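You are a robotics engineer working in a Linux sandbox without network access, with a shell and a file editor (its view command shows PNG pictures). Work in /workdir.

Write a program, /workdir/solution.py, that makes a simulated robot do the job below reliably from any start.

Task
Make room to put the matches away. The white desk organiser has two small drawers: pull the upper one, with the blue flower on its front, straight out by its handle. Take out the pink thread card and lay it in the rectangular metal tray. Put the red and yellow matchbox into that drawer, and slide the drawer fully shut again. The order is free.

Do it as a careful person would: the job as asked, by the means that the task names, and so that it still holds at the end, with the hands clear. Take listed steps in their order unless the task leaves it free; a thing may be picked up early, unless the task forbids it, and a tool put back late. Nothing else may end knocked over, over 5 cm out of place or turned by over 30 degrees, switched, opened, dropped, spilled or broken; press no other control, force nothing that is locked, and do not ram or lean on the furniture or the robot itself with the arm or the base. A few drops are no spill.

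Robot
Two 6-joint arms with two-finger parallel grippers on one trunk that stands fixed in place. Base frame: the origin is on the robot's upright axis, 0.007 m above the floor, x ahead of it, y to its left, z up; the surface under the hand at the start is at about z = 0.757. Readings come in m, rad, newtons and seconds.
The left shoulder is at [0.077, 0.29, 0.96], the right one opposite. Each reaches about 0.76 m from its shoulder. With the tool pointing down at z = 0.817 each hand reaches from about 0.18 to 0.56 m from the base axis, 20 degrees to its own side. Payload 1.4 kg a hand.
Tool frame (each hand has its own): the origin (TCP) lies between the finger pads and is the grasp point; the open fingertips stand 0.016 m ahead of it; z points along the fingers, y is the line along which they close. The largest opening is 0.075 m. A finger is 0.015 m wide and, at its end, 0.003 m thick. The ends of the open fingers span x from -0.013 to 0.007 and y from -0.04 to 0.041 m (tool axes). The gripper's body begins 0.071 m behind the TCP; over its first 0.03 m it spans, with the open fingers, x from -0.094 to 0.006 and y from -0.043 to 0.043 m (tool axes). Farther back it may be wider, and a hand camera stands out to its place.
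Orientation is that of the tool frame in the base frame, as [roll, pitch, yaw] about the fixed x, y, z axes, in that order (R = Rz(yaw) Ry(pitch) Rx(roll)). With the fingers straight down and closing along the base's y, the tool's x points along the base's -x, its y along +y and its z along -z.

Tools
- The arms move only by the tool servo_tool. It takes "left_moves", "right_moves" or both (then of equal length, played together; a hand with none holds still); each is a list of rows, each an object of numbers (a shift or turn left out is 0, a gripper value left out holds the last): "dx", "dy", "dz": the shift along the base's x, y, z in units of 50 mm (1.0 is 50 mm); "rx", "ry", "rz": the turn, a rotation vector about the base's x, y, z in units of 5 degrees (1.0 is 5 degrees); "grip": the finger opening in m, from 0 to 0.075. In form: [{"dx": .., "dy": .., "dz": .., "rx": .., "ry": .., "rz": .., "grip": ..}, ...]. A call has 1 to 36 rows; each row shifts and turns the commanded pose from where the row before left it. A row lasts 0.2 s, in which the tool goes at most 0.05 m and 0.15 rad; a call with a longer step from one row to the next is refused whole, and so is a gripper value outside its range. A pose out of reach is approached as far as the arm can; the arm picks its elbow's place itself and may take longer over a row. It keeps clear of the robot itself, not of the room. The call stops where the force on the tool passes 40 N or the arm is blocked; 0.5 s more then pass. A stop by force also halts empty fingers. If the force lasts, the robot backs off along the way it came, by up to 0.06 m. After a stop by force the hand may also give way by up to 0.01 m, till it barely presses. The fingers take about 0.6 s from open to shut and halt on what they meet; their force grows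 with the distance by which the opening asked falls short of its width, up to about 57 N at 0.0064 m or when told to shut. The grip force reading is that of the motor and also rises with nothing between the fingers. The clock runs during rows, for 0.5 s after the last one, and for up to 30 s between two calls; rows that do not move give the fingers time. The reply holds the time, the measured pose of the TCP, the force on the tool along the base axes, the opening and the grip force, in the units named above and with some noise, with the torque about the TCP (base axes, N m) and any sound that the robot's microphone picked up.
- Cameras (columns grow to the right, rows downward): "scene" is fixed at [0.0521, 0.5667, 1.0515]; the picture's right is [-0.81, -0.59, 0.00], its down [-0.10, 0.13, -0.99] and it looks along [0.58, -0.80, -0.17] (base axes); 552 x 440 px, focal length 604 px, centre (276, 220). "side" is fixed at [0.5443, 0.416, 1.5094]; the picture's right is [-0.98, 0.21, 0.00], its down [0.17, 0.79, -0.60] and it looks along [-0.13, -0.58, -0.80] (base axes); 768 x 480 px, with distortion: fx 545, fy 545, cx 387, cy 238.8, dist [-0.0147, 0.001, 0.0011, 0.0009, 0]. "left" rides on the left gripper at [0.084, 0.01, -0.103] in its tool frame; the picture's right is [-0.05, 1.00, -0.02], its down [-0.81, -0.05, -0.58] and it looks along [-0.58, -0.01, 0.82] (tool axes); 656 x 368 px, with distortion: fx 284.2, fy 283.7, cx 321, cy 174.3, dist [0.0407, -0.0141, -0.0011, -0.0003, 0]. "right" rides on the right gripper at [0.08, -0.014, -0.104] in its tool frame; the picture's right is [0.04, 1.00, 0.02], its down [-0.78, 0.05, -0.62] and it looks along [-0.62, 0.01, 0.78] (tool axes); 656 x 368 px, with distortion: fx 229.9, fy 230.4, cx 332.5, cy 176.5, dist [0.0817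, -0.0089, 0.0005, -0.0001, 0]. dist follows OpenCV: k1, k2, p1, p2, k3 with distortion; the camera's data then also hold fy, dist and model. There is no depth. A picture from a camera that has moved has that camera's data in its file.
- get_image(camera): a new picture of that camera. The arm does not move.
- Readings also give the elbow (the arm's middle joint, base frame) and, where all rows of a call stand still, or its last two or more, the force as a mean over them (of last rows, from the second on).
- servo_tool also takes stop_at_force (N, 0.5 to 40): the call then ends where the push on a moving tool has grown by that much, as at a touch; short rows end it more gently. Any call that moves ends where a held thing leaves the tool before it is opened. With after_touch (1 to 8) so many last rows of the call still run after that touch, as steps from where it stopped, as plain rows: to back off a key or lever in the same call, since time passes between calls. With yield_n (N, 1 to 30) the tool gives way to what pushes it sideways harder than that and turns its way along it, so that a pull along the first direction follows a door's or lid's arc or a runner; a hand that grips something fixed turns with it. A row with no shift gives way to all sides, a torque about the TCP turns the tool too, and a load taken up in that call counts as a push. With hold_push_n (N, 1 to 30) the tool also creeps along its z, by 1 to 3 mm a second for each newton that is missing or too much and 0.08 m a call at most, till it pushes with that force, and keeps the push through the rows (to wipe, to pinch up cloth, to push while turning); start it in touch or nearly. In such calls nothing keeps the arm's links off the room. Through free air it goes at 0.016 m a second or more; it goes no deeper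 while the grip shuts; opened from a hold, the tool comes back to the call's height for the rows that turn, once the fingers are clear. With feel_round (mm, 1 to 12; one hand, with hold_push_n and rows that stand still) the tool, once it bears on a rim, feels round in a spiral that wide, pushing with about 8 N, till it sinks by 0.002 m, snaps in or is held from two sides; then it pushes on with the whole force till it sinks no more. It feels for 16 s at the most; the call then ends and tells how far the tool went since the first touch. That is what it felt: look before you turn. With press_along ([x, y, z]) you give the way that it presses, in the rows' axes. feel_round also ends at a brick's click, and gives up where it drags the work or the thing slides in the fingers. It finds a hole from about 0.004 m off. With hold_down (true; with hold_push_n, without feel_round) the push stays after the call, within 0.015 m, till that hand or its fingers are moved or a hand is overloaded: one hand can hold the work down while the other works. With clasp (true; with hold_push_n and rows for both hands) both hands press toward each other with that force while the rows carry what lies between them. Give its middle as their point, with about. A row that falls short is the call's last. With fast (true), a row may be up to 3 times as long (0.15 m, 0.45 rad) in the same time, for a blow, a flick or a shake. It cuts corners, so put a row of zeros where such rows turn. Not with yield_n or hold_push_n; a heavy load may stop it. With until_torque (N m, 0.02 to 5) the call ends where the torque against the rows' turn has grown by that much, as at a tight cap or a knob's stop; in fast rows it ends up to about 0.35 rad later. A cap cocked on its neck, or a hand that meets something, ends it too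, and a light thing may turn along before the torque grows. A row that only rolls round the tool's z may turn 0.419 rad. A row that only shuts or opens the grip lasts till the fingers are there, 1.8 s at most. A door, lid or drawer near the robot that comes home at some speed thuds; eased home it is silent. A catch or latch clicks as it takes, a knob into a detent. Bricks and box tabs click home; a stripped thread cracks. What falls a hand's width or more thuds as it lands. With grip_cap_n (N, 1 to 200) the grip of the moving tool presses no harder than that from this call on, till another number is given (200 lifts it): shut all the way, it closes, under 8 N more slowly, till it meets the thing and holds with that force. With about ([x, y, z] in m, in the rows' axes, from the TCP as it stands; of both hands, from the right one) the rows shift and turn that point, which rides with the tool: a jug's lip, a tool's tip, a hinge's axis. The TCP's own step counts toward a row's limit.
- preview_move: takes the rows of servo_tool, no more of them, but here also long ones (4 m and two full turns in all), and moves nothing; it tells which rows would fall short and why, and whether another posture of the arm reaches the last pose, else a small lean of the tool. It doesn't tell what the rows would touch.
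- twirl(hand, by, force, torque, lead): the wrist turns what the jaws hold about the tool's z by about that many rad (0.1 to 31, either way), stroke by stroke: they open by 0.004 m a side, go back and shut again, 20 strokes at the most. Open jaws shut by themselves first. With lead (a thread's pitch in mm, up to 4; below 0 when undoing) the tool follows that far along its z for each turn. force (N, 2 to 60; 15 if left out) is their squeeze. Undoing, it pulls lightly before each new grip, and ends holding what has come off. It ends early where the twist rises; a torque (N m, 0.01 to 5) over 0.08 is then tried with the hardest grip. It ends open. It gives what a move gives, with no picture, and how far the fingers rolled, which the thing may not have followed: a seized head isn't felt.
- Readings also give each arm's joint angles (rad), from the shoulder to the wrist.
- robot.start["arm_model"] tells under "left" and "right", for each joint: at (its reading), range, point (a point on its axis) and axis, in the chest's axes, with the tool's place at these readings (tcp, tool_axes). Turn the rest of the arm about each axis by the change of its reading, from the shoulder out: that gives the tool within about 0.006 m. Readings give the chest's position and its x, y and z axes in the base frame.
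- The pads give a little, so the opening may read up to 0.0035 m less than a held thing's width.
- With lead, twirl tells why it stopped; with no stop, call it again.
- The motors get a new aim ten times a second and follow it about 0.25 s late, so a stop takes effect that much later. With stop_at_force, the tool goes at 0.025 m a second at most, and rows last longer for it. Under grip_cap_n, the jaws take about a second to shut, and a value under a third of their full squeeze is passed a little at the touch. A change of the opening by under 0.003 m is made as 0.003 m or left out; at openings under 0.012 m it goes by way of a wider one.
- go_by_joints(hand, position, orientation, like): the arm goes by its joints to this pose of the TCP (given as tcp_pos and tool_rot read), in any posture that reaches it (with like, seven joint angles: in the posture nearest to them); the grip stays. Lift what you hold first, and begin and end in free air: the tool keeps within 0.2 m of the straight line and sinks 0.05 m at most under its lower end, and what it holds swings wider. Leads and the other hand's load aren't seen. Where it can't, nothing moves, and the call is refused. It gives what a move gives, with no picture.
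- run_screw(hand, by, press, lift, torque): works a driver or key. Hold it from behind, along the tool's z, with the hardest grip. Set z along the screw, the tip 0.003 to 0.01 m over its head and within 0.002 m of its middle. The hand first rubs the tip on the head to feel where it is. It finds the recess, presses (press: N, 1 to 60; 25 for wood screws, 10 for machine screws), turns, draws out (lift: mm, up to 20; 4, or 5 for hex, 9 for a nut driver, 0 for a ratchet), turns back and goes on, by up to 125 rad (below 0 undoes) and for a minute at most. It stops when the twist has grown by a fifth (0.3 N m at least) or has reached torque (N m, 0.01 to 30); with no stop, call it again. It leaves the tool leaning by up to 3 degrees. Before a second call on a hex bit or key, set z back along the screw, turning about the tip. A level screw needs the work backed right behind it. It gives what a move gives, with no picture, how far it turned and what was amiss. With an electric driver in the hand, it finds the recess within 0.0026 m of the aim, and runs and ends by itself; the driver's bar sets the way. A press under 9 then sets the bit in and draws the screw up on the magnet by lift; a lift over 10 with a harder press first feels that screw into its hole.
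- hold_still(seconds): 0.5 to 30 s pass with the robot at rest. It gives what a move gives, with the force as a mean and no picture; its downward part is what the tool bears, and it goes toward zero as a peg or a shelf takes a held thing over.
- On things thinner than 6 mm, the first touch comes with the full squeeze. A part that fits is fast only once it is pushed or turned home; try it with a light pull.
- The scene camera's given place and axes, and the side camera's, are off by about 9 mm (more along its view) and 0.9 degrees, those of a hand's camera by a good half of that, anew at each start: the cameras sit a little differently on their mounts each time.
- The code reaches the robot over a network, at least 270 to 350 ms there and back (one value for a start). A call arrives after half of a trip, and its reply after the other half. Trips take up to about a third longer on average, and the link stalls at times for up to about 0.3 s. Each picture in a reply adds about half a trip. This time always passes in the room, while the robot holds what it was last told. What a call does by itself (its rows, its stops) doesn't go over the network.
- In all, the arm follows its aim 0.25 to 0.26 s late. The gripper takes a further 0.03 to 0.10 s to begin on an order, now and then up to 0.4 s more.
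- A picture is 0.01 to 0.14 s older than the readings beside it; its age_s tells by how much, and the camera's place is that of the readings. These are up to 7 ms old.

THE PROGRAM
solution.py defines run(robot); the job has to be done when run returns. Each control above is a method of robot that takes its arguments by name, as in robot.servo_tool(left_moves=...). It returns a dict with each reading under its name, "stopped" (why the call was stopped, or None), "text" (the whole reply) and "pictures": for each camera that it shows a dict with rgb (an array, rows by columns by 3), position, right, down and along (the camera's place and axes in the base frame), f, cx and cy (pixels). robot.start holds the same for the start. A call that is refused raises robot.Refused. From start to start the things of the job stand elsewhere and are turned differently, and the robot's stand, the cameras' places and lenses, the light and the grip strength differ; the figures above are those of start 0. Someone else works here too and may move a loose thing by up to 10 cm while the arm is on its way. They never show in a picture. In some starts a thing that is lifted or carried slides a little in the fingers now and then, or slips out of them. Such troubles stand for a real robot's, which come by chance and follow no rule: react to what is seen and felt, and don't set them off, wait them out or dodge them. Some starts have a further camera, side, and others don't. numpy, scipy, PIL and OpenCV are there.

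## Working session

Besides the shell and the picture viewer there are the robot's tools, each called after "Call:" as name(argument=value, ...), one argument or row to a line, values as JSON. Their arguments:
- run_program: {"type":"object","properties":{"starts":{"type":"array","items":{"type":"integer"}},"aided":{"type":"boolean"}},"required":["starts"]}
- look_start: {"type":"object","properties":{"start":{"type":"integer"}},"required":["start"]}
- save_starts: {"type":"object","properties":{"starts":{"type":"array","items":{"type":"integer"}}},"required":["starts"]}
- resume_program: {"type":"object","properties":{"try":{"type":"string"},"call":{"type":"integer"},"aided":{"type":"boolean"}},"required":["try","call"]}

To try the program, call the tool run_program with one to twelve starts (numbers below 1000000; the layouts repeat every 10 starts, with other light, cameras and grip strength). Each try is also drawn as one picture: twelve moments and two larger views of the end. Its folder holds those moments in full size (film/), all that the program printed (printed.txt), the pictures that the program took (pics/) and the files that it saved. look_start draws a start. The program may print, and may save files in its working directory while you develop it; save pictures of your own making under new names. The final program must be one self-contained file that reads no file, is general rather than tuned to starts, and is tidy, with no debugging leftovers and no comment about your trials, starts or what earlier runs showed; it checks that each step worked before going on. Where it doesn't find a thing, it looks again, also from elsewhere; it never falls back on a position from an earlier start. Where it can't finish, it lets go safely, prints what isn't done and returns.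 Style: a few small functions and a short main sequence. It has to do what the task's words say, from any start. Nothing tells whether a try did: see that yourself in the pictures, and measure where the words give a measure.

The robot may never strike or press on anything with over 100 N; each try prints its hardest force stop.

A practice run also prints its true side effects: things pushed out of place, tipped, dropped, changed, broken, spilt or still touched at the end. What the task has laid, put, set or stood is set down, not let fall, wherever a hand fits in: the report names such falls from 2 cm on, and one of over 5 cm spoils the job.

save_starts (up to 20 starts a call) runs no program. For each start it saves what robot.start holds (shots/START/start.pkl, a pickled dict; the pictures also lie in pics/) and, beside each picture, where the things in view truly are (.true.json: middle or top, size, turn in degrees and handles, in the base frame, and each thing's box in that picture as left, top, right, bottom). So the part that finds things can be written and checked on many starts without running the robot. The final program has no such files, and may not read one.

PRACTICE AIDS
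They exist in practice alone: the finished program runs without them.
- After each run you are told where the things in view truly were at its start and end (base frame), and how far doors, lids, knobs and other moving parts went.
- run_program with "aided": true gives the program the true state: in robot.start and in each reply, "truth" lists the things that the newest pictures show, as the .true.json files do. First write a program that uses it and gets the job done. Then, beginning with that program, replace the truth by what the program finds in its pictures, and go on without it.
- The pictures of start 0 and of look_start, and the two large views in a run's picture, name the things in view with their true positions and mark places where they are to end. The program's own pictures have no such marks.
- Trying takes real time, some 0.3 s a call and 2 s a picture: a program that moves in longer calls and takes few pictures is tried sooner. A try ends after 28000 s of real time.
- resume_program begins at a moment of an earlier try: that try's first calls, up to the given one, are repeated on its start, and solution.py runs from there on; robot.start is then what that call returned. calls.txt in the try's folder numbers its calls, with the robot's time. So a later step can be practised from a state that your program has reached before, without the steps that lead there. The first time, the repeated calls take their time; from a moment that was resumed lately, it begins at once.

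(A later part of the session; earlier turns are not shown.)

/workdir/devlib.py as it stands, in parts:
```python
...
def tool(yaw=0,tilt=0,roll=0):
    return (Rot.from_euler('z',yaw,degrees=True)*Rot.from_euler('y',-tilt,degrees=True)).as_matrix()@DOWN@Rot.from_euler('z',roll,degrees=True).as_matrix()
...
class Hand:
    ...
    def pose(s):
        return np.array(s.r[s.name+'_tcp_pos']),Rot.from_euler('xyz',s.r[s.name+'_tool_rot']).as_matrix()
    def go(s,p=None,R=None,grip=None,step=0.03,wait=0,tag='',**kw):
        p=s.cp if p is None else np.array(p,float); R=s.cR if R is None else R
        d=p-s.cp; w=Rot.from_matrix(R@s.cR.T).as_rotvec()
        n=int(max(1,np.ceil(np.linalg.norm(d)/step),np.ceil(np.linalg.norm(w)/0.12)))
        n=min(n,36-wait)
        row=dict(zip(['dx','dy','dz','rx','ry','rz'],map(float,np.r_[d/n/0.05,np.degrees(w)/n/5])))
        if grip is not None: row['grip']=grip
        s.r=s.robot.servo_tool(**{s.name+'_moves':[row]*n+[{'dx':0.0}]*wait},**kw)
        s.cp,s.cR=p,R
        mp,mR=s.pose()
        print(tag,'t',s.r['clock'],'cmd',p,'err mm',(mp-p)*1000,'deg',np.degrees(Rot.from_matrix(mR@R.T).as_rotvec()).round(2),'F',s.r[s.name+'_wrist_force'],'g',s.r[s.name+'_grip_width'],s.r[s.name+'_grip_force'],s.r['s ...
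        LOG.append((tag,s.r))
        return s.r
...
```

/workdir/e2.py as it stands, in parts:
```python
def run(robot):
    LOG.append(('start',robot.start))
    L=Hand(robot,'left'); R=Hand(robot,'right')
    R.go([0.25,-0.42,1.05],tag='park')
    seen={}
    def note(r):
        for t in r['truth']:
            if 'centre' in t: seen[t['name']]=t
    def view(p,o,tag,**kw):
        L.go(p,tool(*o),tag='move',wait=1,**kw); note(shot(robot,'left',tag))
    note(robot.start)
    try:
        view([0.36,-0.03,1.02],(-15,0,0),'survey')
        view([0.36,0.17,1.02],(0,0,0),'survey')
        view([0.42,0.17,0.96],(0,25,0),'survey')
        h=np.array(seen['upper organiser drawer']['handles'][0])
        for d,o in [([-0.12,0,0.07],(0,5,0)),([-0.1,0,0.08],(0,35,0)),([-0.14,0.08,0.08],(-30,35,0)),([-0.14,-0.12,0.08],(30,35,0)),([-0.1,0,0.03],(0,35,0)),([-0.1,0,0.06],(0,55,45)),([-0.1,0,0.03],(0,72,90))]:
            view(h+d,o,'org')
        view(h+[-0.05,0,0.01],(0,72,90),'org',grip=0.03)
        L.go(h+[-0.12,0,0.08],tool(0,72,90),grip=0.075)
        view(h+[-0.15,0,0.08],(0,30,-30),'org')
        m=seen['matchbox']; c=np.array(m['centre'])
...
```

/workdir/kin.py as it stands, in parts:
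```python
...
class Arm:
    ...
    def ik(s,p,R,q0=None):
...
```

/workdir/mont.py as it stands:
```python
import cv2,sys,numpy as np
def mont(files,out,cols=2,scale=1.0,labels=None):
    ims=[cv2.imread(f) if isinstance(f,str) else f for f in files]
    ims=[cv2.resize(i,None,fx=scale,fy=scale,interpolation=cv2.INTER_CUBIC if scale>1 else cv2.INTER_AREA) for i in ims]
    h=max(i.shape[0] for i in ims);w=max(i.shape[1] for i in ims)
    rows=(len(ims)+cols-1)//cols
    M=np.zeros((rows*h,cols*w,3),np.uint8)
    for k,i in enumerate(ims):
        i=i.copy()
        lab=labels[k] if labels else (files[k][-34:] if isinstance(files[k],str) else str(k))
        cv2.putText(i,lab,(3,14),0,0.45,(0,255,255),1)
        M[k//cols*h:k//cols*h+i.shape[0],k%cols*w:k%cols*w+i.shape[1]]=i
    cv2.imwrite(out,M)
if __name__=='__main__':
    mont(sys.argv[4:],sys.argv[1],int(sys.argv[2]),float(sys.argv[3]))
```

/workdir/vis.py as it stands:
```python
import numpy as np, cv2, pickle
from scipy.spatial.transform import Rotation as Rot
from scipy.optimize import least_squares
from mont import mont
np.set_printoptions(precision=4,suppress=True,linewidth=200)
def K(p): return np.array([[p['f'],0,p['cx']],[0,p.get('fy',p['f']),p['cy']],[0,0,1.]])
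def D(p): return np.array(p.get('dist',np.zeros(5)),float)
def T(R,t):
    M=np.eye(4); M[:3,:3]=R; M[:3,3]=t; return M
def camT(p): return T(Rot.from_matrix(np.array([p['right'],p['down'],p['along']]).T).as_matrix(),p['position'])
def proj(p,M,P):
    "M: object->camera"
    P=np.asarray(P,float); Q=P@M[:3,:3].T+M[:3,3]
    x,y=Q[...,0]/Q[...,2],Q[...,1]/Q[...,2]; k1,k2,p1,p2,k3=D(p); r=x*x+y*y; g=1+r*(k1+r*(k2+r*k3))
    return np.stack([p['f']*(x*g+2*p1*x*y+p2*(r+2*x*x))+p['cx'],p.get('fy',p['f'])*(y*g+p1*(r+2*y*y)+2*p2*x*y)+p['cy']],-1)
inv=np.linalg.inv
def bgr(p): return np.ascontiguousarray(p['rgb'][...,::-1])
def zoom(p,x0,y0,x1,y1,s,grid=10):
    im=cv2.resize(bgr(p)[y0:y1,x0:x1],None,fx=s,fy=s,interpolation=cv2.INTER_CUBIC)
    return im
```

```bash
cd /workdir; python3 -c "
import pickle
L=pickle.load(open('runs/003_start1/log.pkl','rb'))
r=L[2][1]; print(r['text'][:500]); print([k for k in r])
"; head -2 runs/002_start0/printed.txt | tail -1; python3 mont.py v/a.png 3 0.9 runs/003_start10/pics/{003,005,007,009,011,015,021,023,026}_left.png runs/003_start{1,3,5}/pics/033_left.png
```

```text
clock: 5.2
left_tcp_pos: [0.3494, 0.0634, 0.9926]
left_tool_rot: [-3.131, 0.007, 2.981]
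left_wrist_force: [-5.4, 4.5, -3.3]
left_wrist_torque: [-0.01, -0.02, -0.05]
left_grip_width: 0.0751
left_grip_force: 0.0
left_joint angles: [0.628, 0.572, 0.0, 1.035, 1.525, 1.564, 0.468]
left_elbow: [0.192, 0.2041, 1.182]
left hand out of reach, approached as far as the arm can: row 6 (row 6: joint 4 at its end (1 is at the shoulder); short by 0.014 m and 0.017 rad)
right_tcp_pos: [0.2526, -0.355, 1.0315]
r
['stopped', 'text', 'clock', 'left_tcp_pos', 'left_tool_rot', 'left_wrist_force', 'left_wrist_torque', 'left_grip_width', 'left_grip_force', 'left_joint angles', 'left_elbow', 'left hand out of reach, approached as far as the arm can', 'right_tcp_pos', 'right_tool_rot', 'right_wrist_force', 'right_wrist_torque', 'right_grip_width', 'right_grip_force', 'right_joint angles', 'right_elbow', "left joints allow a turn about the tool's z of", 'chest position', 'chest axes', 'truth', 'pictures']
['Refused', 'start'][ WARN:0@0.021] global loadsave.cpp:275 findDecoder imread_('runs/003_start10/pics/005_left.png'): can't open/read file: check file path/integrity
[ WARN:0@0.021] global loadsave.cpp:275 findDecoder imread_('runs/003_start10/pics/007_left.png'): can't open/read file: check file path/integrity
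[ WARN:0@0.039] global loadsave.cpp:275 findDecoder imread_('runs/003_start10/pics/015_left.png'): can't open/read file: check file path/integrity
[ WARN:0@0.047] global loadsave.cpp:275 findDecoder imread_('runs/003_start10/pics/023_left.png'): can't open/read file: check file path/integrity
[ WARN:0@0.063] global loadsave.cpp:275 findDecoder imread_('runs/003_start3/pics/033_left.png'): can't open/read file: check file path/integrity
[ WARN:0@0.063] global loadsave.cpp:275 findDecoder imread_('runs/003_start5/pics/033_left.png'): can't open/read file: check file path/integrity
Traceback (most recent call last):
  File "/workdir/mont.py", line 15, in <module>
    mont(sys.argv[4:],sys.argv[1],int(sys.argv[2]),float(sys.argv[3]))
    ~~~~^^^^^^^^^^^^^^^^^^^^^^^^^^^^^^^^^^^^^^^^^^^^^^^^^^^^^^^^^^^^^^
  File "/workdir/mont.py", line 4, in mont
    ims=[cv2.resize(i,None,fx=scale,fy=scale,interpolation=cv2.INTER_CUBIC if scale>1 else cv2.INTER_AREA) for i in ims]
         ~~~~~~~~~~^^^^^^^^^^^^^^^^^^^^^^^^^^^^^^^^^^^^^^^^^^^^^^^^^^^^^^^^^^^^^^^^^^^^^^^^^^^^^^^^^^^^^^^
cv2.error: OpenCV(4.12.0) /io/opencv/modules/imgproc/src/resize.cpp:4208: error: (-215:Assertion failed) !ssize.empty() in function 'resize'
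```

View /workdir/v/a.png

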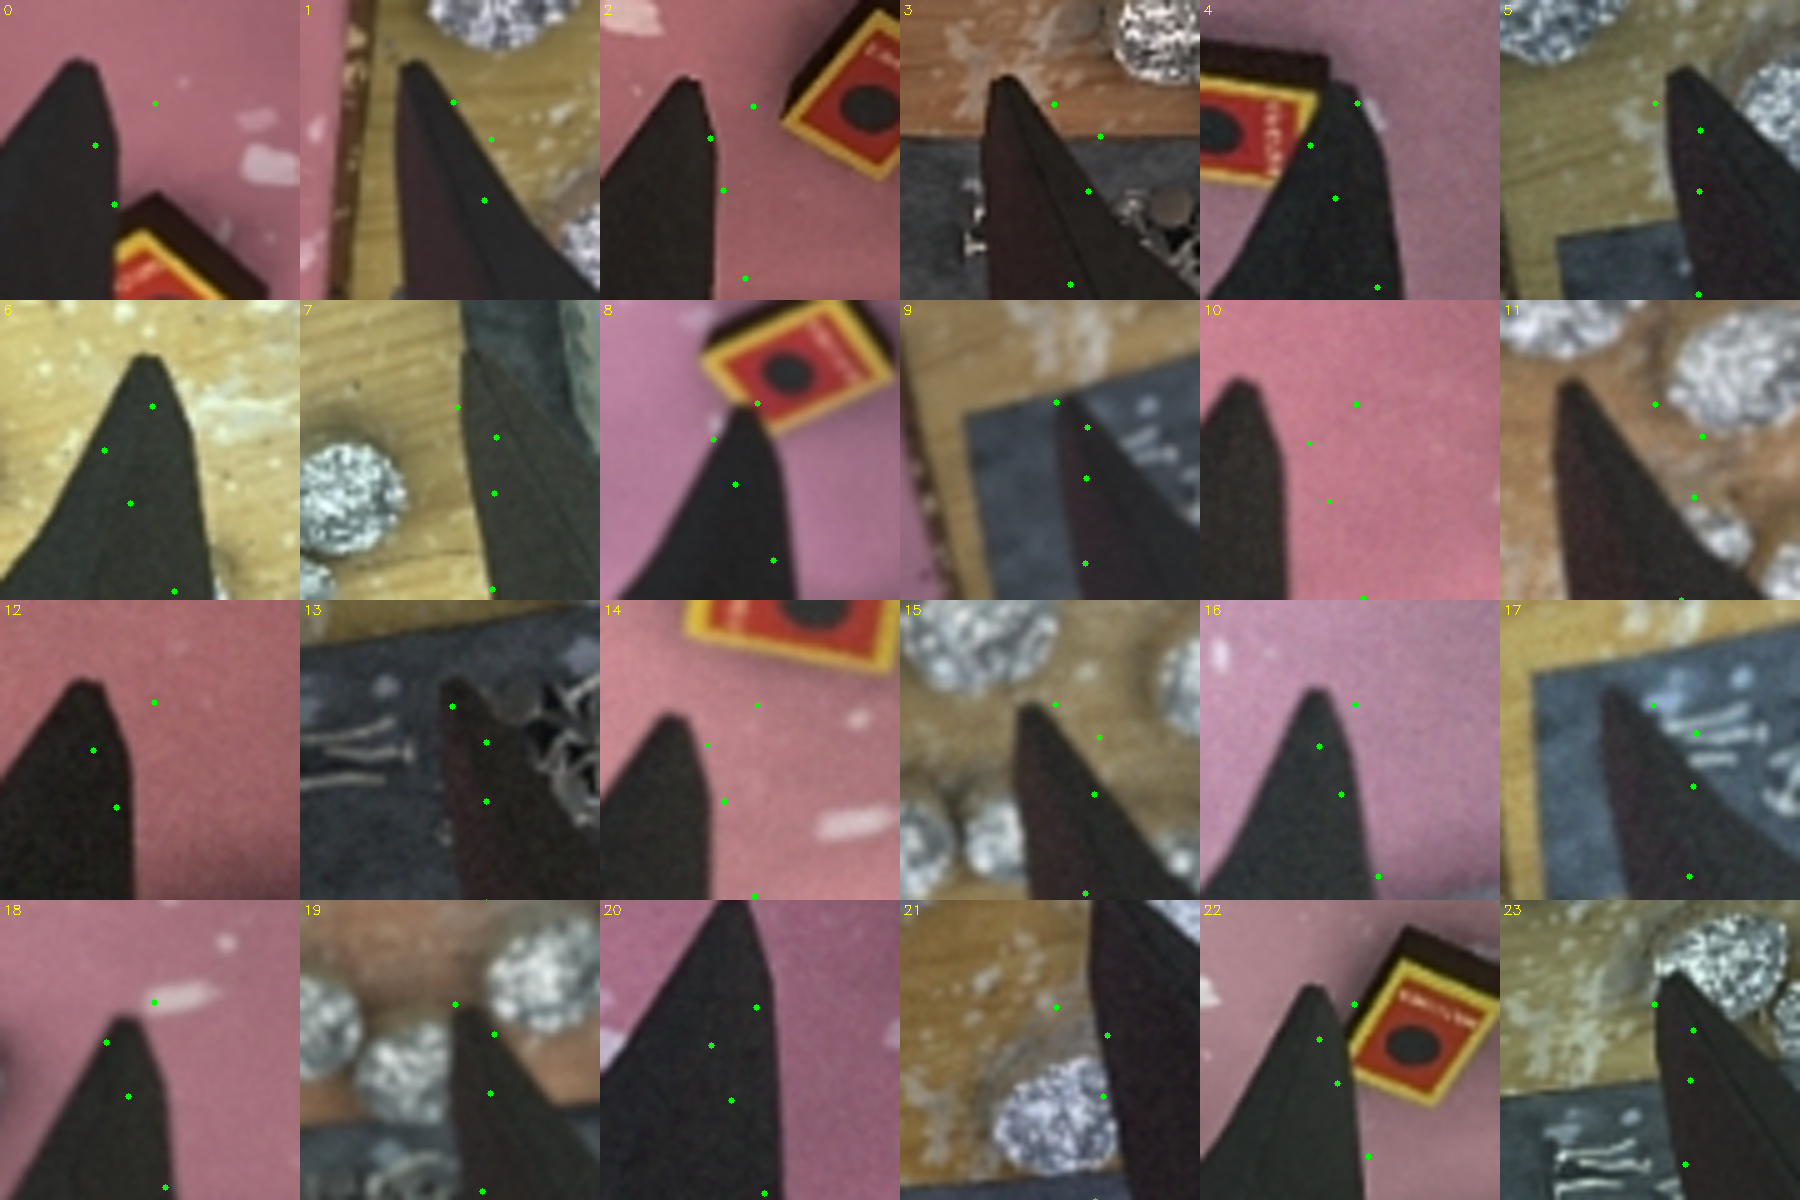

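```bash
cd /workdir; python3 -c "
from kin import *
s=pickle.load(open('shots/0/start.pkl','rb')); A=Arm(s,'left')
rs=np.arange(0.15,0.72,0.05)
print('r      ',' '.join('%5.2f'%r for r in rs))
for tilt in (0,10,20,35,42):
  for z in (0.775,0.85,0.92,1.0):
    o=[]
    for r in rs:
        q,e,m=A.ik(np.array([0.06+r,0.3,z]),tool(0,tilt,0)); o.append('%5.2f'%min(m,q[3]-0.24) if e<1e-3 else '    -')
    print('%2d %.2f'%(tilt,z),*o)
"
python3 - <<'E'
s=open('/workdir/devlib.py').read()
s=s.replace("        s.cp,s.cR=p,R\n        mp,mR=s.pose()\n        print(","        s.cp,s.cR=p,R\n        mp,mR=s.pose()\n        if s.r['stopped'] or 'out of reach' in s.r['text']: s.cp,s.cR=mp,mR\n        say(")
s=s.replace("LOG=[]","LOG=[]\ndef say(*a):\n    with open('say.txt','a') as f: print(*a,file=f)")
open('/workdir/devlib.py','w').write(s)
s=open('/workdir/e2.py').read()
s=s.replace("[0.25,-0.42,1.05]","[0.22,-0.45,1.0]").replace("view([0.36,-0.03,1.02],(-15,0,0),'survey')","view([0.33,0.02,0.99],(-30,8,0),'survey')").replace("view([0.36,0.17,1.02],(0,0,0),'survey')","view([0.36,0.17,0.99],(0,8,0),'survey')")
open('/workdir/e2.py','w').write(s)
E
cd /workdir; cat devlib.py e2.py > solution.py
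```

```text
r        0.15  0.20  0.25  0.30  0.35  0.40  0.45  0.50  0.55  0.60  0.65  0.70
 0 0.78  0.39  0.60  0.82  0.94  0.83  0.69  0.49     -     -     -     -     -
 0 0.85  0.54  0.72  0.74  0.68  0.59  0.46  0.25     -     -     -     -     -
 0 0.92  0.42  0.46  0.45  0.41  0.34  0.21     -     -     -     -     -     -
 0 1.00  0.09  0.13  0.14  0.10  0.01     -     -     -     -     -     -     -
10 0.78  0.24  0.43  0.63  0.85  1.09  0.97  0.82  0.61     -     -     -     -
10 0.85  0.42  0.58  0.76  0.89  0.82  0.73  0.59  0.37     -     -     -     -
10 0.92  0.50  0.58  0.62  0.61  0.56  0.48  0.34     -     -     -     -     -
10 1.00  0.19  0.26  0.30  0.29  0.25  0.15     -     -     -     -     -     -
20 0.78  0.08  0.26  0.46  0.66  0.89  1.13  1.14  0.98  0.61     -     -     -
20 0.85  0.29  0.43  0.60  0.78  1.00  1.00  0.90  0.76  0.39     -     -     -
20 0.92  0.55  0.66  0.78  0.81  0.79  0.74  0.65  0.50     -     -     -     -
20 1.00  0.29  0.39  0.46  0.49  0.48  0.43  0.32     -     -     -     -     -
35 0.78     -  0.01  0.19  0.39  0.60  0.82  1.06  1.31  1.15  0.76     -     -
35 0.85  0.12  0.21  0.34  0.51  0.70  0.91  1.15  1.25  1.08  0.63     -     -
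35 0.92  0.40  0.46  0.56  0.70  0.87  1.07  1.09  1.01  0.87  0.26     -     -
35 1.00  0.43  0.58  0.70  0.78  0.82  0.82  0.78  0.69  0.47     -     -     -
42 0.78     -     -  0.08  0.28  0.48  0.70  0.93  1.18  1.20  1.00  0.46     -
42 0.85  0.05  0.10  0.23  0.39  0.57  0.77  1.00  1.24  1.28  0.92  0.27     -
42 0.92  0.33  0.37  0.45  0.58  0.74  0.93  1.14  1.23  1.12  0.73     -     -
42 1.00  0.49  0.67  0.76  0.87  0.98  1.00  0.98  0.92  0.81  0.11     -     -
```

Call:
run_program(
  starts=[20,11,12,13,15,19],
  aided=true,
)

```text
start 20: the program ran to its end; ended at 57 s after 35 calls; force stops 0; side effects: none; picture: runs/004_start20/film.png
truly, at the start (base frame, m): upper organiser drawer middle [0.665, 0.098, 0.832], slid to 0.0 (shut 0.0, open 0.085); candle tray top [0.416, -0.21, 0.778], turned 1.0 degrees; matchbox middle [0.499, 0.013, 0.784], turned -62.0 degrees; upper organiser drawer top [0.67, 0.097, 0.823], turned -96.0 degrees; steel spoon middle [0.311, 0.483, 0.779], turned -95.0 degrees; hot plate knob middle [0.306, 0.612, 0.802], turned to 0.0 degrees (shut 0.0, open 240.0); wax-filled foil mould middle [0.389, 0.43, 0.777], turned 87.0 degrees; cooling tray middle [0.416, -0.21, 0.782], turned 1.0 degrees; wax pan middle [0.385, 0.691, 0.868], turned 98.0 degrees; foil mould middle [0.428, 0.444, 0.777], turned 122.0 degrees; hot plate middle [0.392, 0.634, 0.803], turned -94.0 degrees; foil mould middle [0.448, 0.489, 0.777], turned 139.0 degrees; foil mould middle [0.445, 0.396, 0.777], turned -75.0 degrees; foil mould middle [0.359, 0.288, 0.777], turned 34.0 degrees; square felt mat middle [0.4, 0.634, 0.771], its own corners [[0.318, 0.737, 0.771], [0.3, 0.55, 0.771], [0.482, 0.533, 0.771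], [0.499, 0.719, 0.771]], 100% lying open; foil mould middle [0.477, 0.459, 0.777], turned -141.0 degrees
truly, at the end (base frame, m): upper organiser drawer middle [0.665, 0.098, 0.832], slid to 0.0 (shut 0.0, open 0.085); candle tray top [0.416, -0.21, 0.778], turned 1.0 degrees; matchbox middle [0.499, 0.013, 0.784], turned -62.0 degrees; upper organiser drawer top [0.67, 0.097, 0.823], turned -96.0 degrees; cooling tray middle [0.416, -0.21, 0.782], turned 1.0 degrees; sponge middle [0.285, -0.427, 0.79]; black toadstool figurine middle [0.584, -0.314, 0.797], turned 30.0 degrees; pink lip balm pot middle [0.627, -0.106, 0.796], turned -96.0 degrees; red toadstool figurine middle [0.643, -0.18, 0.797], turned -62.0 degrees; small ink pad middle [0.63, -0.076, 0.787], turned -96.0 degrees; pink toadstool figurine middle [0.641, -0.255, 0.797], turned -56.0 degrees; plastic wax scraper middle [0.361, -0.516, 0.781], turned 74.0 degrees; paper clip box middle [0.634, -0.037, 0.788], turned -96.0 degrees; clear card case middle [0.684, -0.041, 0.829], turned -96.0 degrees; yellow toadstool figurine middle [0.667, -0.346, 0.797], turned 17.0 degrees; crushed foil mould middle [0.388, -0.624, 0.78], turned -71.0 degrees
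truly, parts that move: upper organiser drawer slides from 0 (shut) to 85 (open) mm: 0 at the start, 0 to 0 on the way, 0 at the end; hot plate knob turns from 0 (shut) to 240 (open) degrees: 0 at the start, 0 to 0 on the way, 0 at the end; lower organiser drawer slides from 0 (shut) to 85 (open) mm: 0 at the start, 0 to 0 on the way, 0 at the end

start 11: the program ran to its end; ended at 53 s after 35 calls; force stops 0; side effects: none; picture: runs/004_start11/film.png
truly, at the start (base frame, m): upper organiser drawer middle [0.626, 0.163, 0.819], slid to 0.0 (shut 0.0, open 0.085); pink thread card middle [0.619, 0.156, 0.818], turned -78.0 degrees; candle tray top [0.463, -0.059, 0.764], turned 1.0 degrees; matchbox middle [0.453, 0.159, 0.77], turned -131.0 degrees; foil mould middle [0.387, 0.298, 0.763], turned -64.0 degrees; foil mould middle [0.269, 0.313, 0.763], turned 95.0 degrees; foil mould middle [0.362, 0.359, 0.763], turned -124.0 degrees; foil mould middle [0.438, 0.337, 0.763], turned 137.0 degrees; cooling tray middle [0.463, -0.059, 0.768], turned 1.0 degrees; tabbed wick middle [0.51, 0.302, 0.762], turned 153.0 degrees; foil mould middle [0.459, 0.374, 0.763], turned 18.0 degrees; tabbed wick middle [0.524, 0.3, 0.763], turned -9.0 degrees; foil mould middle [0.384, 0.43, 0.763], turned -70.0 degrees; tabbed wick middle [0.518, 0.311, 0.762], turned 40.0 degrees; foil mould middle [0.428, 0.415, 0.763], turned 54.0 degrees; tabbed wick middle [0.512, 0.341, 0.77], turned -5.0 degrees
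truly, at the end (base frame, m): upper organiser drawer middle [0.626, 0.163, 0.819], slid to 0.0 (shut 0.0, open 0.085); pink thread card middle [0.619, 0.156, 0.818], turned -78.0 degrees; candle tray top [0.463, -0.059, 0.764], turned 1.0 degrees; matchbox middle [0.453, 0.159, 0.77], turned -131.0 degrees; cooling tray middle [0.463, -0.059, 0.768], turned 1.0 degrees; pink lip balm pot middle [0.611, -0.044, 0.783], turned -90.0 degrees; small ink pad middle [0.61, -0.014, 0.773], turned -90.0 degrees; paper clip box middle [0.61, 0.025, 0.774], turned -90.0 degrees; red toadstool figurine middle [0.628, -0.129, 0.783], turned -75.0 degrees; clear card case middle [0.66, 0.027, 0.815], turned -90.0 degrees; sponge middle [0.296, -0.403, 0.777]; desk organiser middle [0.637, 0.079, 0.819], turned -90.0 degrees; pink toadstool figurine middle [0.635, -0.202, 0.783], turned -51.0 degrees; flower snow globe middle [0.617, 0.159, 0.91], turned -90.0 degrees; lower organiser drawer middle [0.626, 0.163, 0.776], slid to 0.0 (shut 0.0, open 0.085); plastic wax scraper middle [0.379, -0.486, 0.767], turned 79.0 degrees
truly, parts that move: upper organiser drawer slides from 0 (shut) to 85 (open) mm: 0 at the start, 0 to 0 on the way, 0 at the end; lower organiser drawer slides from 0 (shut) to 85 (open) mm: 0 at the start, 0 to 0 on the way, 0 at the end

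start 12: the program ran to its end; ended at 54 s after 35 calls; force stops 0; side effects: none; picture: runs/004_start12/film.png
truly, at the start (base frame, m): upper organiser drawer middle [0.626, 0.283, 0.83], slid to 0.0 (shut 0.0, open 0.085); pink thread card middle [0.62, 0.275, 0.829], turned -72.0 degrees; candle tray top [0.342, -0.023, 0.776], turned 135.0 degrees; matchbox middle [0.424, 0.167, 0.782], turned 161.0 degrees; cooling tray middle [0.342, -0.023, 0.78], turned 135.0 degrees; foil mould middle [0.276, 0.354, 0.775], turned 52.0 degrees; foil mould middle [0.378, 0.366, 0.775], turned -70.0 degrees; foil mould middle [0.327, 0.443, 0.775], turned -162.0 degrees; foil mould middle [0.422, 0.431, 0.775], turned 146.0 degrees; tabbed wick middle [0.485, 0.417, 0.773], turned 160.0 degrees; foil mould middle [0.426, 0.482, 0.775], turned 25.0 degrees; tabbed wick middle [0.499, 0.417, 0.775], turned -3.0 degrees; foil mould middle [0.345, 0.529, 0.775], turned -63.0 degrees; tabbed wick middle [0.491, 0.426, 0.773], turned 47.0 degrees; foil mould middle [0.39, 0.519, 0.775], turned 61.0 degrees; tabbed wick middle [0.482, 0.455, 0.782], turned 2.0 degrees
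truly, at the end (base frame, m): upper organiser drawer middle [0.626, 0.283, 0.83], slid to 0.0 (shut 0.0, open 0.085); candle tray top [0.342, -0.023, 0.776], turned 135.0 degrees; matchbox middle [0.424, 0.167, 0.782], turned 161.0 degrees; cooling tray middle [0.342, -0.023, 0.78], turned 135.0 degrees; sponge middle [0.357, -0.309, 0.788]; pink lip balm pot middle [0.633, 0.075, 0.794], turned -84.0 degrees; plastic wax scraper middle [0.449, -0.381, 0.779], turned 86.0 degrees; paper clip box middle [0.625, 0.144, 0.786], turned -84.0 degrees; pink toadstool figurine middle [0.65, -0.06, 0.795], turned -30.0 degrees; foil mould middle [0.276, 0.354, 0.775], turned 52.0 degrees; foil mould middle [0.378, 0.366, 0.775], turned -70.0 degrees; crushed foil mould middle [0.498, -0.481, 0.778], turned -59.0 degrees; yellow toadstool figurine middle [0.625, -0.173, 0.795], turned 94.0 degrees; red toadstool figurine middle [0.683, 0.0, 0.795], turned -84.0 degrees; clear card case middle [0.674, 0.151, 0.827], turned -84.0 degrees; desk organiser middle [0.645, 0.201, 0.831], turned -84.0 degrees
truly, parts that move: upper organiser drawer slides from 0 (shut) to 85 (open) mm: 0 at the start, 0 to 0 on the way, 0 at the end; lower organiser drawer slides from 0 (shut) to 85 (open) mm: 0 at the start, 0 to 0 on the way, 0 at the end

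start 13: the program ran to its end; ended at 54 s after 35 calls; force stops 0; side effects: none; picture: runs/004_start13/film.png
truly, at the start (base frame, m): upper organiser drawer middle [0.65, 0.144, 0.819], slid to 0.0 (shut 0.0, open 0.085); pink thread card middle [0.643, 0.136, 0.818], turned -74.0 degrees; candle tray top [0.486, -0.186, 0.765], turned 168.0 degrees; matchbox middle [0.295, -0.037, 0.771], turned -29.0 degrees; foil mould middle [0.358, 0.276, 0.764], turned 45.0 degrees; foil mould middle [0.461, 0.247, 0.764], turned -106.0 degrees; foil mould middle [0.425, 0.325, 0.764], turned -94.0 degrees; foil mould middle [0.477, 0.313, 0.764], turned 113.0 degrees; foil mould middle [0.481, 0.361, 0.764], turned 20.0 degrees; foil mould middle [0.404, 0.414, 0.764], turned -68.0 degrees; tabbed wick middle [0.534, 0.291, 0.762], turned 155.0 degrees; foil mould middle [0.449, 0.401, 0.764], turned 56.0 degrees; wax-filled foil mould middle [0.344, 0.441, 0.764], turned 94.0 degrees; tabbed wick middle [0.548, 0.289, 0.763], turned -7.0 degrees; tabbed wick middle [0.541, 0.3, 0.762], turned 42.0 degrees; tabbed wick middle [0.534, 0.329, 0.77], turned -3.0 degrees
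truly, at the end (base frame, m): upper organiser drawer middle [0.65, 0.144, 0.819], slid to 0.0 (shut 0.0, open 0.085); candle tray top [0.486, -0.186, 0.765], turned 168.0 degrees; matchbox middle [0.295, -0.037, 0.771], turned -29.0 degrees; cooling tray middle [0.486, -0.186, 0.769], turned 168.0 degrees; pink toadstool figurine middle [0.641, -0.215, 0.784], turned -9.0 degrees; pink lip balm pot middle [0.65, -0.063, 0.783], turned -86.0 degrees; small ink pad middle [0.647, -0.034, 0.774], turned -86.0 degrees; black toadstool figurine middle [0.631, -0.307, 0.784], turned -50.0 degrees; red toadstool figurine middle [0.696, -0.142, 0.784], turned -89.0 degrees; paper clip box middle [0.644, 0.006, 0.775], turned -86.0 degrees; sponge middle [0.345, -0.422, 0.777]; clear card case middle [0.694, 0.011, 0.816], turned -86.0 degrees; magenta craft box middle [0.754, -0.124, 0.82], turned -89.0 degrees; yellow toadstool figurine middle [0.719, -0.324, 0.784], turned 55.0 degrees; desk organiser middle [0.667, 0.061, 0.82], turned -86.0 degrees; dark tonic bottle middle [0.785, -0.115, 0.85], turned -69.0 degrees
truly, parts that move: upper organiser drawer slides from 0 (shut) to 85 (open) mm: 0 at the start, 0 to 0 on the way, 0 at the end; lower organiser drawer slides from 0 (shut) to 85 (open) mm: 0 at the start, 0 to 0 on the way, 0 at the end

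start 15: the program ran to its end; ended at 54 s after 35 calls; force stops 0; side effects: none; picture: runs/004_start15/film.png
truly, at the start (base frame, m): upper organiser drawer middle [0.644, 0.191, 0.817], slid to 0.0 (shut 0.0, open 0.085); pink thread card middle [0.637, 0.185, 0.816], turned -82.0 degrees; candle tray top [0.302, -0.053, 0.763], turned -173.0 degrees; matchbox middle [0.313, 0.181, 0.769], turned -176.0 degrees; cooling tray middle [0.302, -0.053, 0.767], turned -173.0 degrees; foil mould middle [0.297, 0.321, 0.762], turned 5.0 degrees; foil mould middle [0.379, 0.336, 0.762], turned -53.0 degrees; foil mould middle [0.406, 0.383, 0.762], turned -69.0 degrees; foil mould middle [0.467, 0.371, 0.762], turned 111.0 degrees; foil mould middle [0.4, 0.465, 0.762], turned -80.0 degrees; wax-filled foil mould middle [0.348, 0.503, 0.762], turned 91.0 degrees; foil mould middle [0.481, 0.415, 0.762], turned 17.0 degrees; foil mould middle [0.451, 0.457, 0.762], turned 53.0 degrees; tabbed wick middle [0.53, 0.342, 0.76], turned 152.0 degrees; foil mould middle [0.386, 0.519, 0.762], turned 126.0 degrees; tabbed wick middle [0.544, 0.34, 0.762], turned -10.0 degrees
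truly, at the end (base frame, m): upper organiser drawer middle [0.644, 0.191, 0.817], slid to 0.0 (shut 0.0, open 0.085); pink thread card middle [0.637, 0.185, 0.816], turned -82.0 degrees; candle tray top [0.302, -0.053, 0.763], turned -173.0 degrees; matchbox middle [0.313, 0.181, 0.769], turned -176.0 degrees; cooling tray middle [0.302, -0.053, 0.767], turned -173.0 degrees; sponge middle [0.302, -0.359, 0.775]; plastic wax scraper middle [0.384, -0.443, 0.766], turned 78.0 degrees; crushed foil mould middle [0.418, -0.549, 0.765], turned -67.0 degrees; pink toadstool figurine middle [0.589, -0.149, 0.782], turned -6.0 degrees; pink lip balm pot middle [0.617, -0.014, 0.781], turned -94.0 degrees; red toadstool figurine middle [0.615, -0.087, 0.782], turned -75.0 degrees; small ink pad middle [0.618, 0.016, 0.772], turned -94.0 degrees; foil mould middle [0.297, 0.321, 0.762], turned 5.0 degrees; paper clip box middle [0.62, 0.055, 0.773], turned -94.0 degrees; wax pellet tub middle [0.51, -0.427, 0.796], turned -92.0 degrees; foil mould middle [0.379, 0.336, 0.762], turned -53.0 degrees
truly, parts that move: upper organiser drawer slides from 0 (shut) to 85 (open) mm: 0 at the start, 0 to 0 on the way, 0 at the end; lower organiser drawer slides from 0 (shut) to 85 (open) mm: 0 at the start, 0 to 0 on the way, 0 at the end

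start 19: the program ran to its end; ended at 53 s after 35 calls; force stops 0; side effects: none; picture: runs/004_start19/film.png
truly, at the start (base frame, m): upper organiser drawer middle [0.67, 0.213, 0.821], slid to 0.0 (shut 0.0, open 0.085); pink thread card middle [0.663, 0.206, 0.82], turned -77.0 degrees; candle tray top [0.484, 0.058, 0.766], turned -128.0 degrees; matchbox middle [0.32, 0.188, 0.772], turned 106.0 degrees; foil mould middle [0.343, 0.365, 0.766], turned 102.0 degrees; foil mould middle [0.407, 0.36, 0.766], turned -84.0 degrees; foil mould middle [0.465, 0.319, 0.766], turned -114.0 degrees; cooling tray middle [0.484, 0.058, 0.77], turned -128.0 degrees; foil mould middle [0.471, 0.392, 0.766], turned 138.0 degrees; foil mould middle [0.399, 0.45, 0.766], turned -26.0 degrees; tabbed wick middle [0.544, 0.359, 0.764], turned 155.0 degrees; foil mould middle [0.491, 0.429, 0.766], turned 19.0 degrees; tabbed wick middle [0.558, 0.357, 0.765], turned -8.0 degrees; foil mould middle [0.459, 0.469, 0.766], turned 56.0 degrees; tabbed wick middle [0.551, 0.367, 0.764], turned 41.0 degrees; flower snow globe middle [0.661, 0.209, 0.912], turned -89.0 degrees
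truly, at the end (base frame, m): upper organiser drawer middle [0.67, 0.213, 0.821], slid to 0.0 (shut 0.0, open 0.085); pink thread card middle [0.663, 0.206, 0.82], turned -77.0 degrees; candle tray top [0.484, 0.058, 0.766], turned -128.0 degrees; matchbox middle [0.32, 0.188, 0.772], turned 106.0 degrees; upper organiser drawer top [0.676, 0.213, 0.812], turned -89.0 degrees; cooling tray middle [0.484, 0.058, 0.77], turned -128.0 degrees; paper clip box middle [0.657, 0.075, 0.776], turned -89.0 degrees; small ink pad middle [0.658, 0.035, 0.775], turned -89.0 degrees; pink lip balm pot middle [0.659, 0.005, 0.785], turned -89.0 degrees; desk organiser middle [0.682, 0.129, 0.821], turned -89.0 degrees; foil mould middle [0.465, 0.319, 0.766], turned -114.0 degrees; clear card case middle [0.707, 0.077, 0.817], turned -89.0 degrees; lower organiser drawer middle [0.67, 0.213, 0.778], slid to 0.0 (shut 0.0, open 0.085); eraser middle [0.663, 0.226, 0.776], turned -97.0 degrees; flower snow globe middle [0.661, 0.209, 0.912], turned -89.0 degrees; sponge middle [0.348, -0.352, 0.779]
truly, parts that move: upper organiser drawer slides from 0 (shut) to 85 (open) mm: 0 at the start, 0 to 0 on the way, 0 at the end; lower organiser drawer slides from 0 (shut) to 85 (open) mm: 0 at the start, 0 to 0 on the way, 0 at the end
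```

```bash
cd /workdir; cat >> vis.py <<'E'
import glob
def load(d):
    "list of (tag,picture,reading,truthdict)"
    L=pickle.load(open(d+'/log.pkl','rb')); out=[]; last=None; tr={}
    for tag,r in L:
        for t in r.get('truth',[]):
            if 'centre' in t: tr.setdefault(t['name'],t)
    for tag,r in L:
        if 'left_tcp_pos' in r: last=r
        for t in r.get('truth',[]):
            if 'centre' in t: tr[t['name']]=t
        if 'left' in r.get('pictures',{}): out.append((tag,r['pictures']['left'],last,dict(tr)))
    return out
def toolT(r,h='left'): return T(Rot.from_euler('xyz',r[h+'_tool_rot']).as_matrix(),r[h+'_tcp_pos'])
def Rz(d): return Rot.from_euler('z',d,degrees=True).as_matrix()
def orgT(tr):
    d=tr['upper organiser drawer']; a=np.array(d['axis']); yaw=np.degrees(np.arcsin(-a[1]))
    return T(Rz(yaw),np.array(d['handles'][0])-a*(0.006+d['now'])-[0,0,0.082])
def thingT(t): return T(Rz(t['yaw']),t['centre'])
def diff(A,B): return np.r_[(A-B)[:3,3]*1000,np.degrees(Rot.from_matrix(A[:3,:3]@B[:3,:3].T).as_rotvec())].round(1)
E
python3 -c "
from vis import *
V=load('runs/004_start11')
mont([bgr(v[1]) for v in V[1:16]],'v/a.png',3,0.9)
"
```

```text
(no output)
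```

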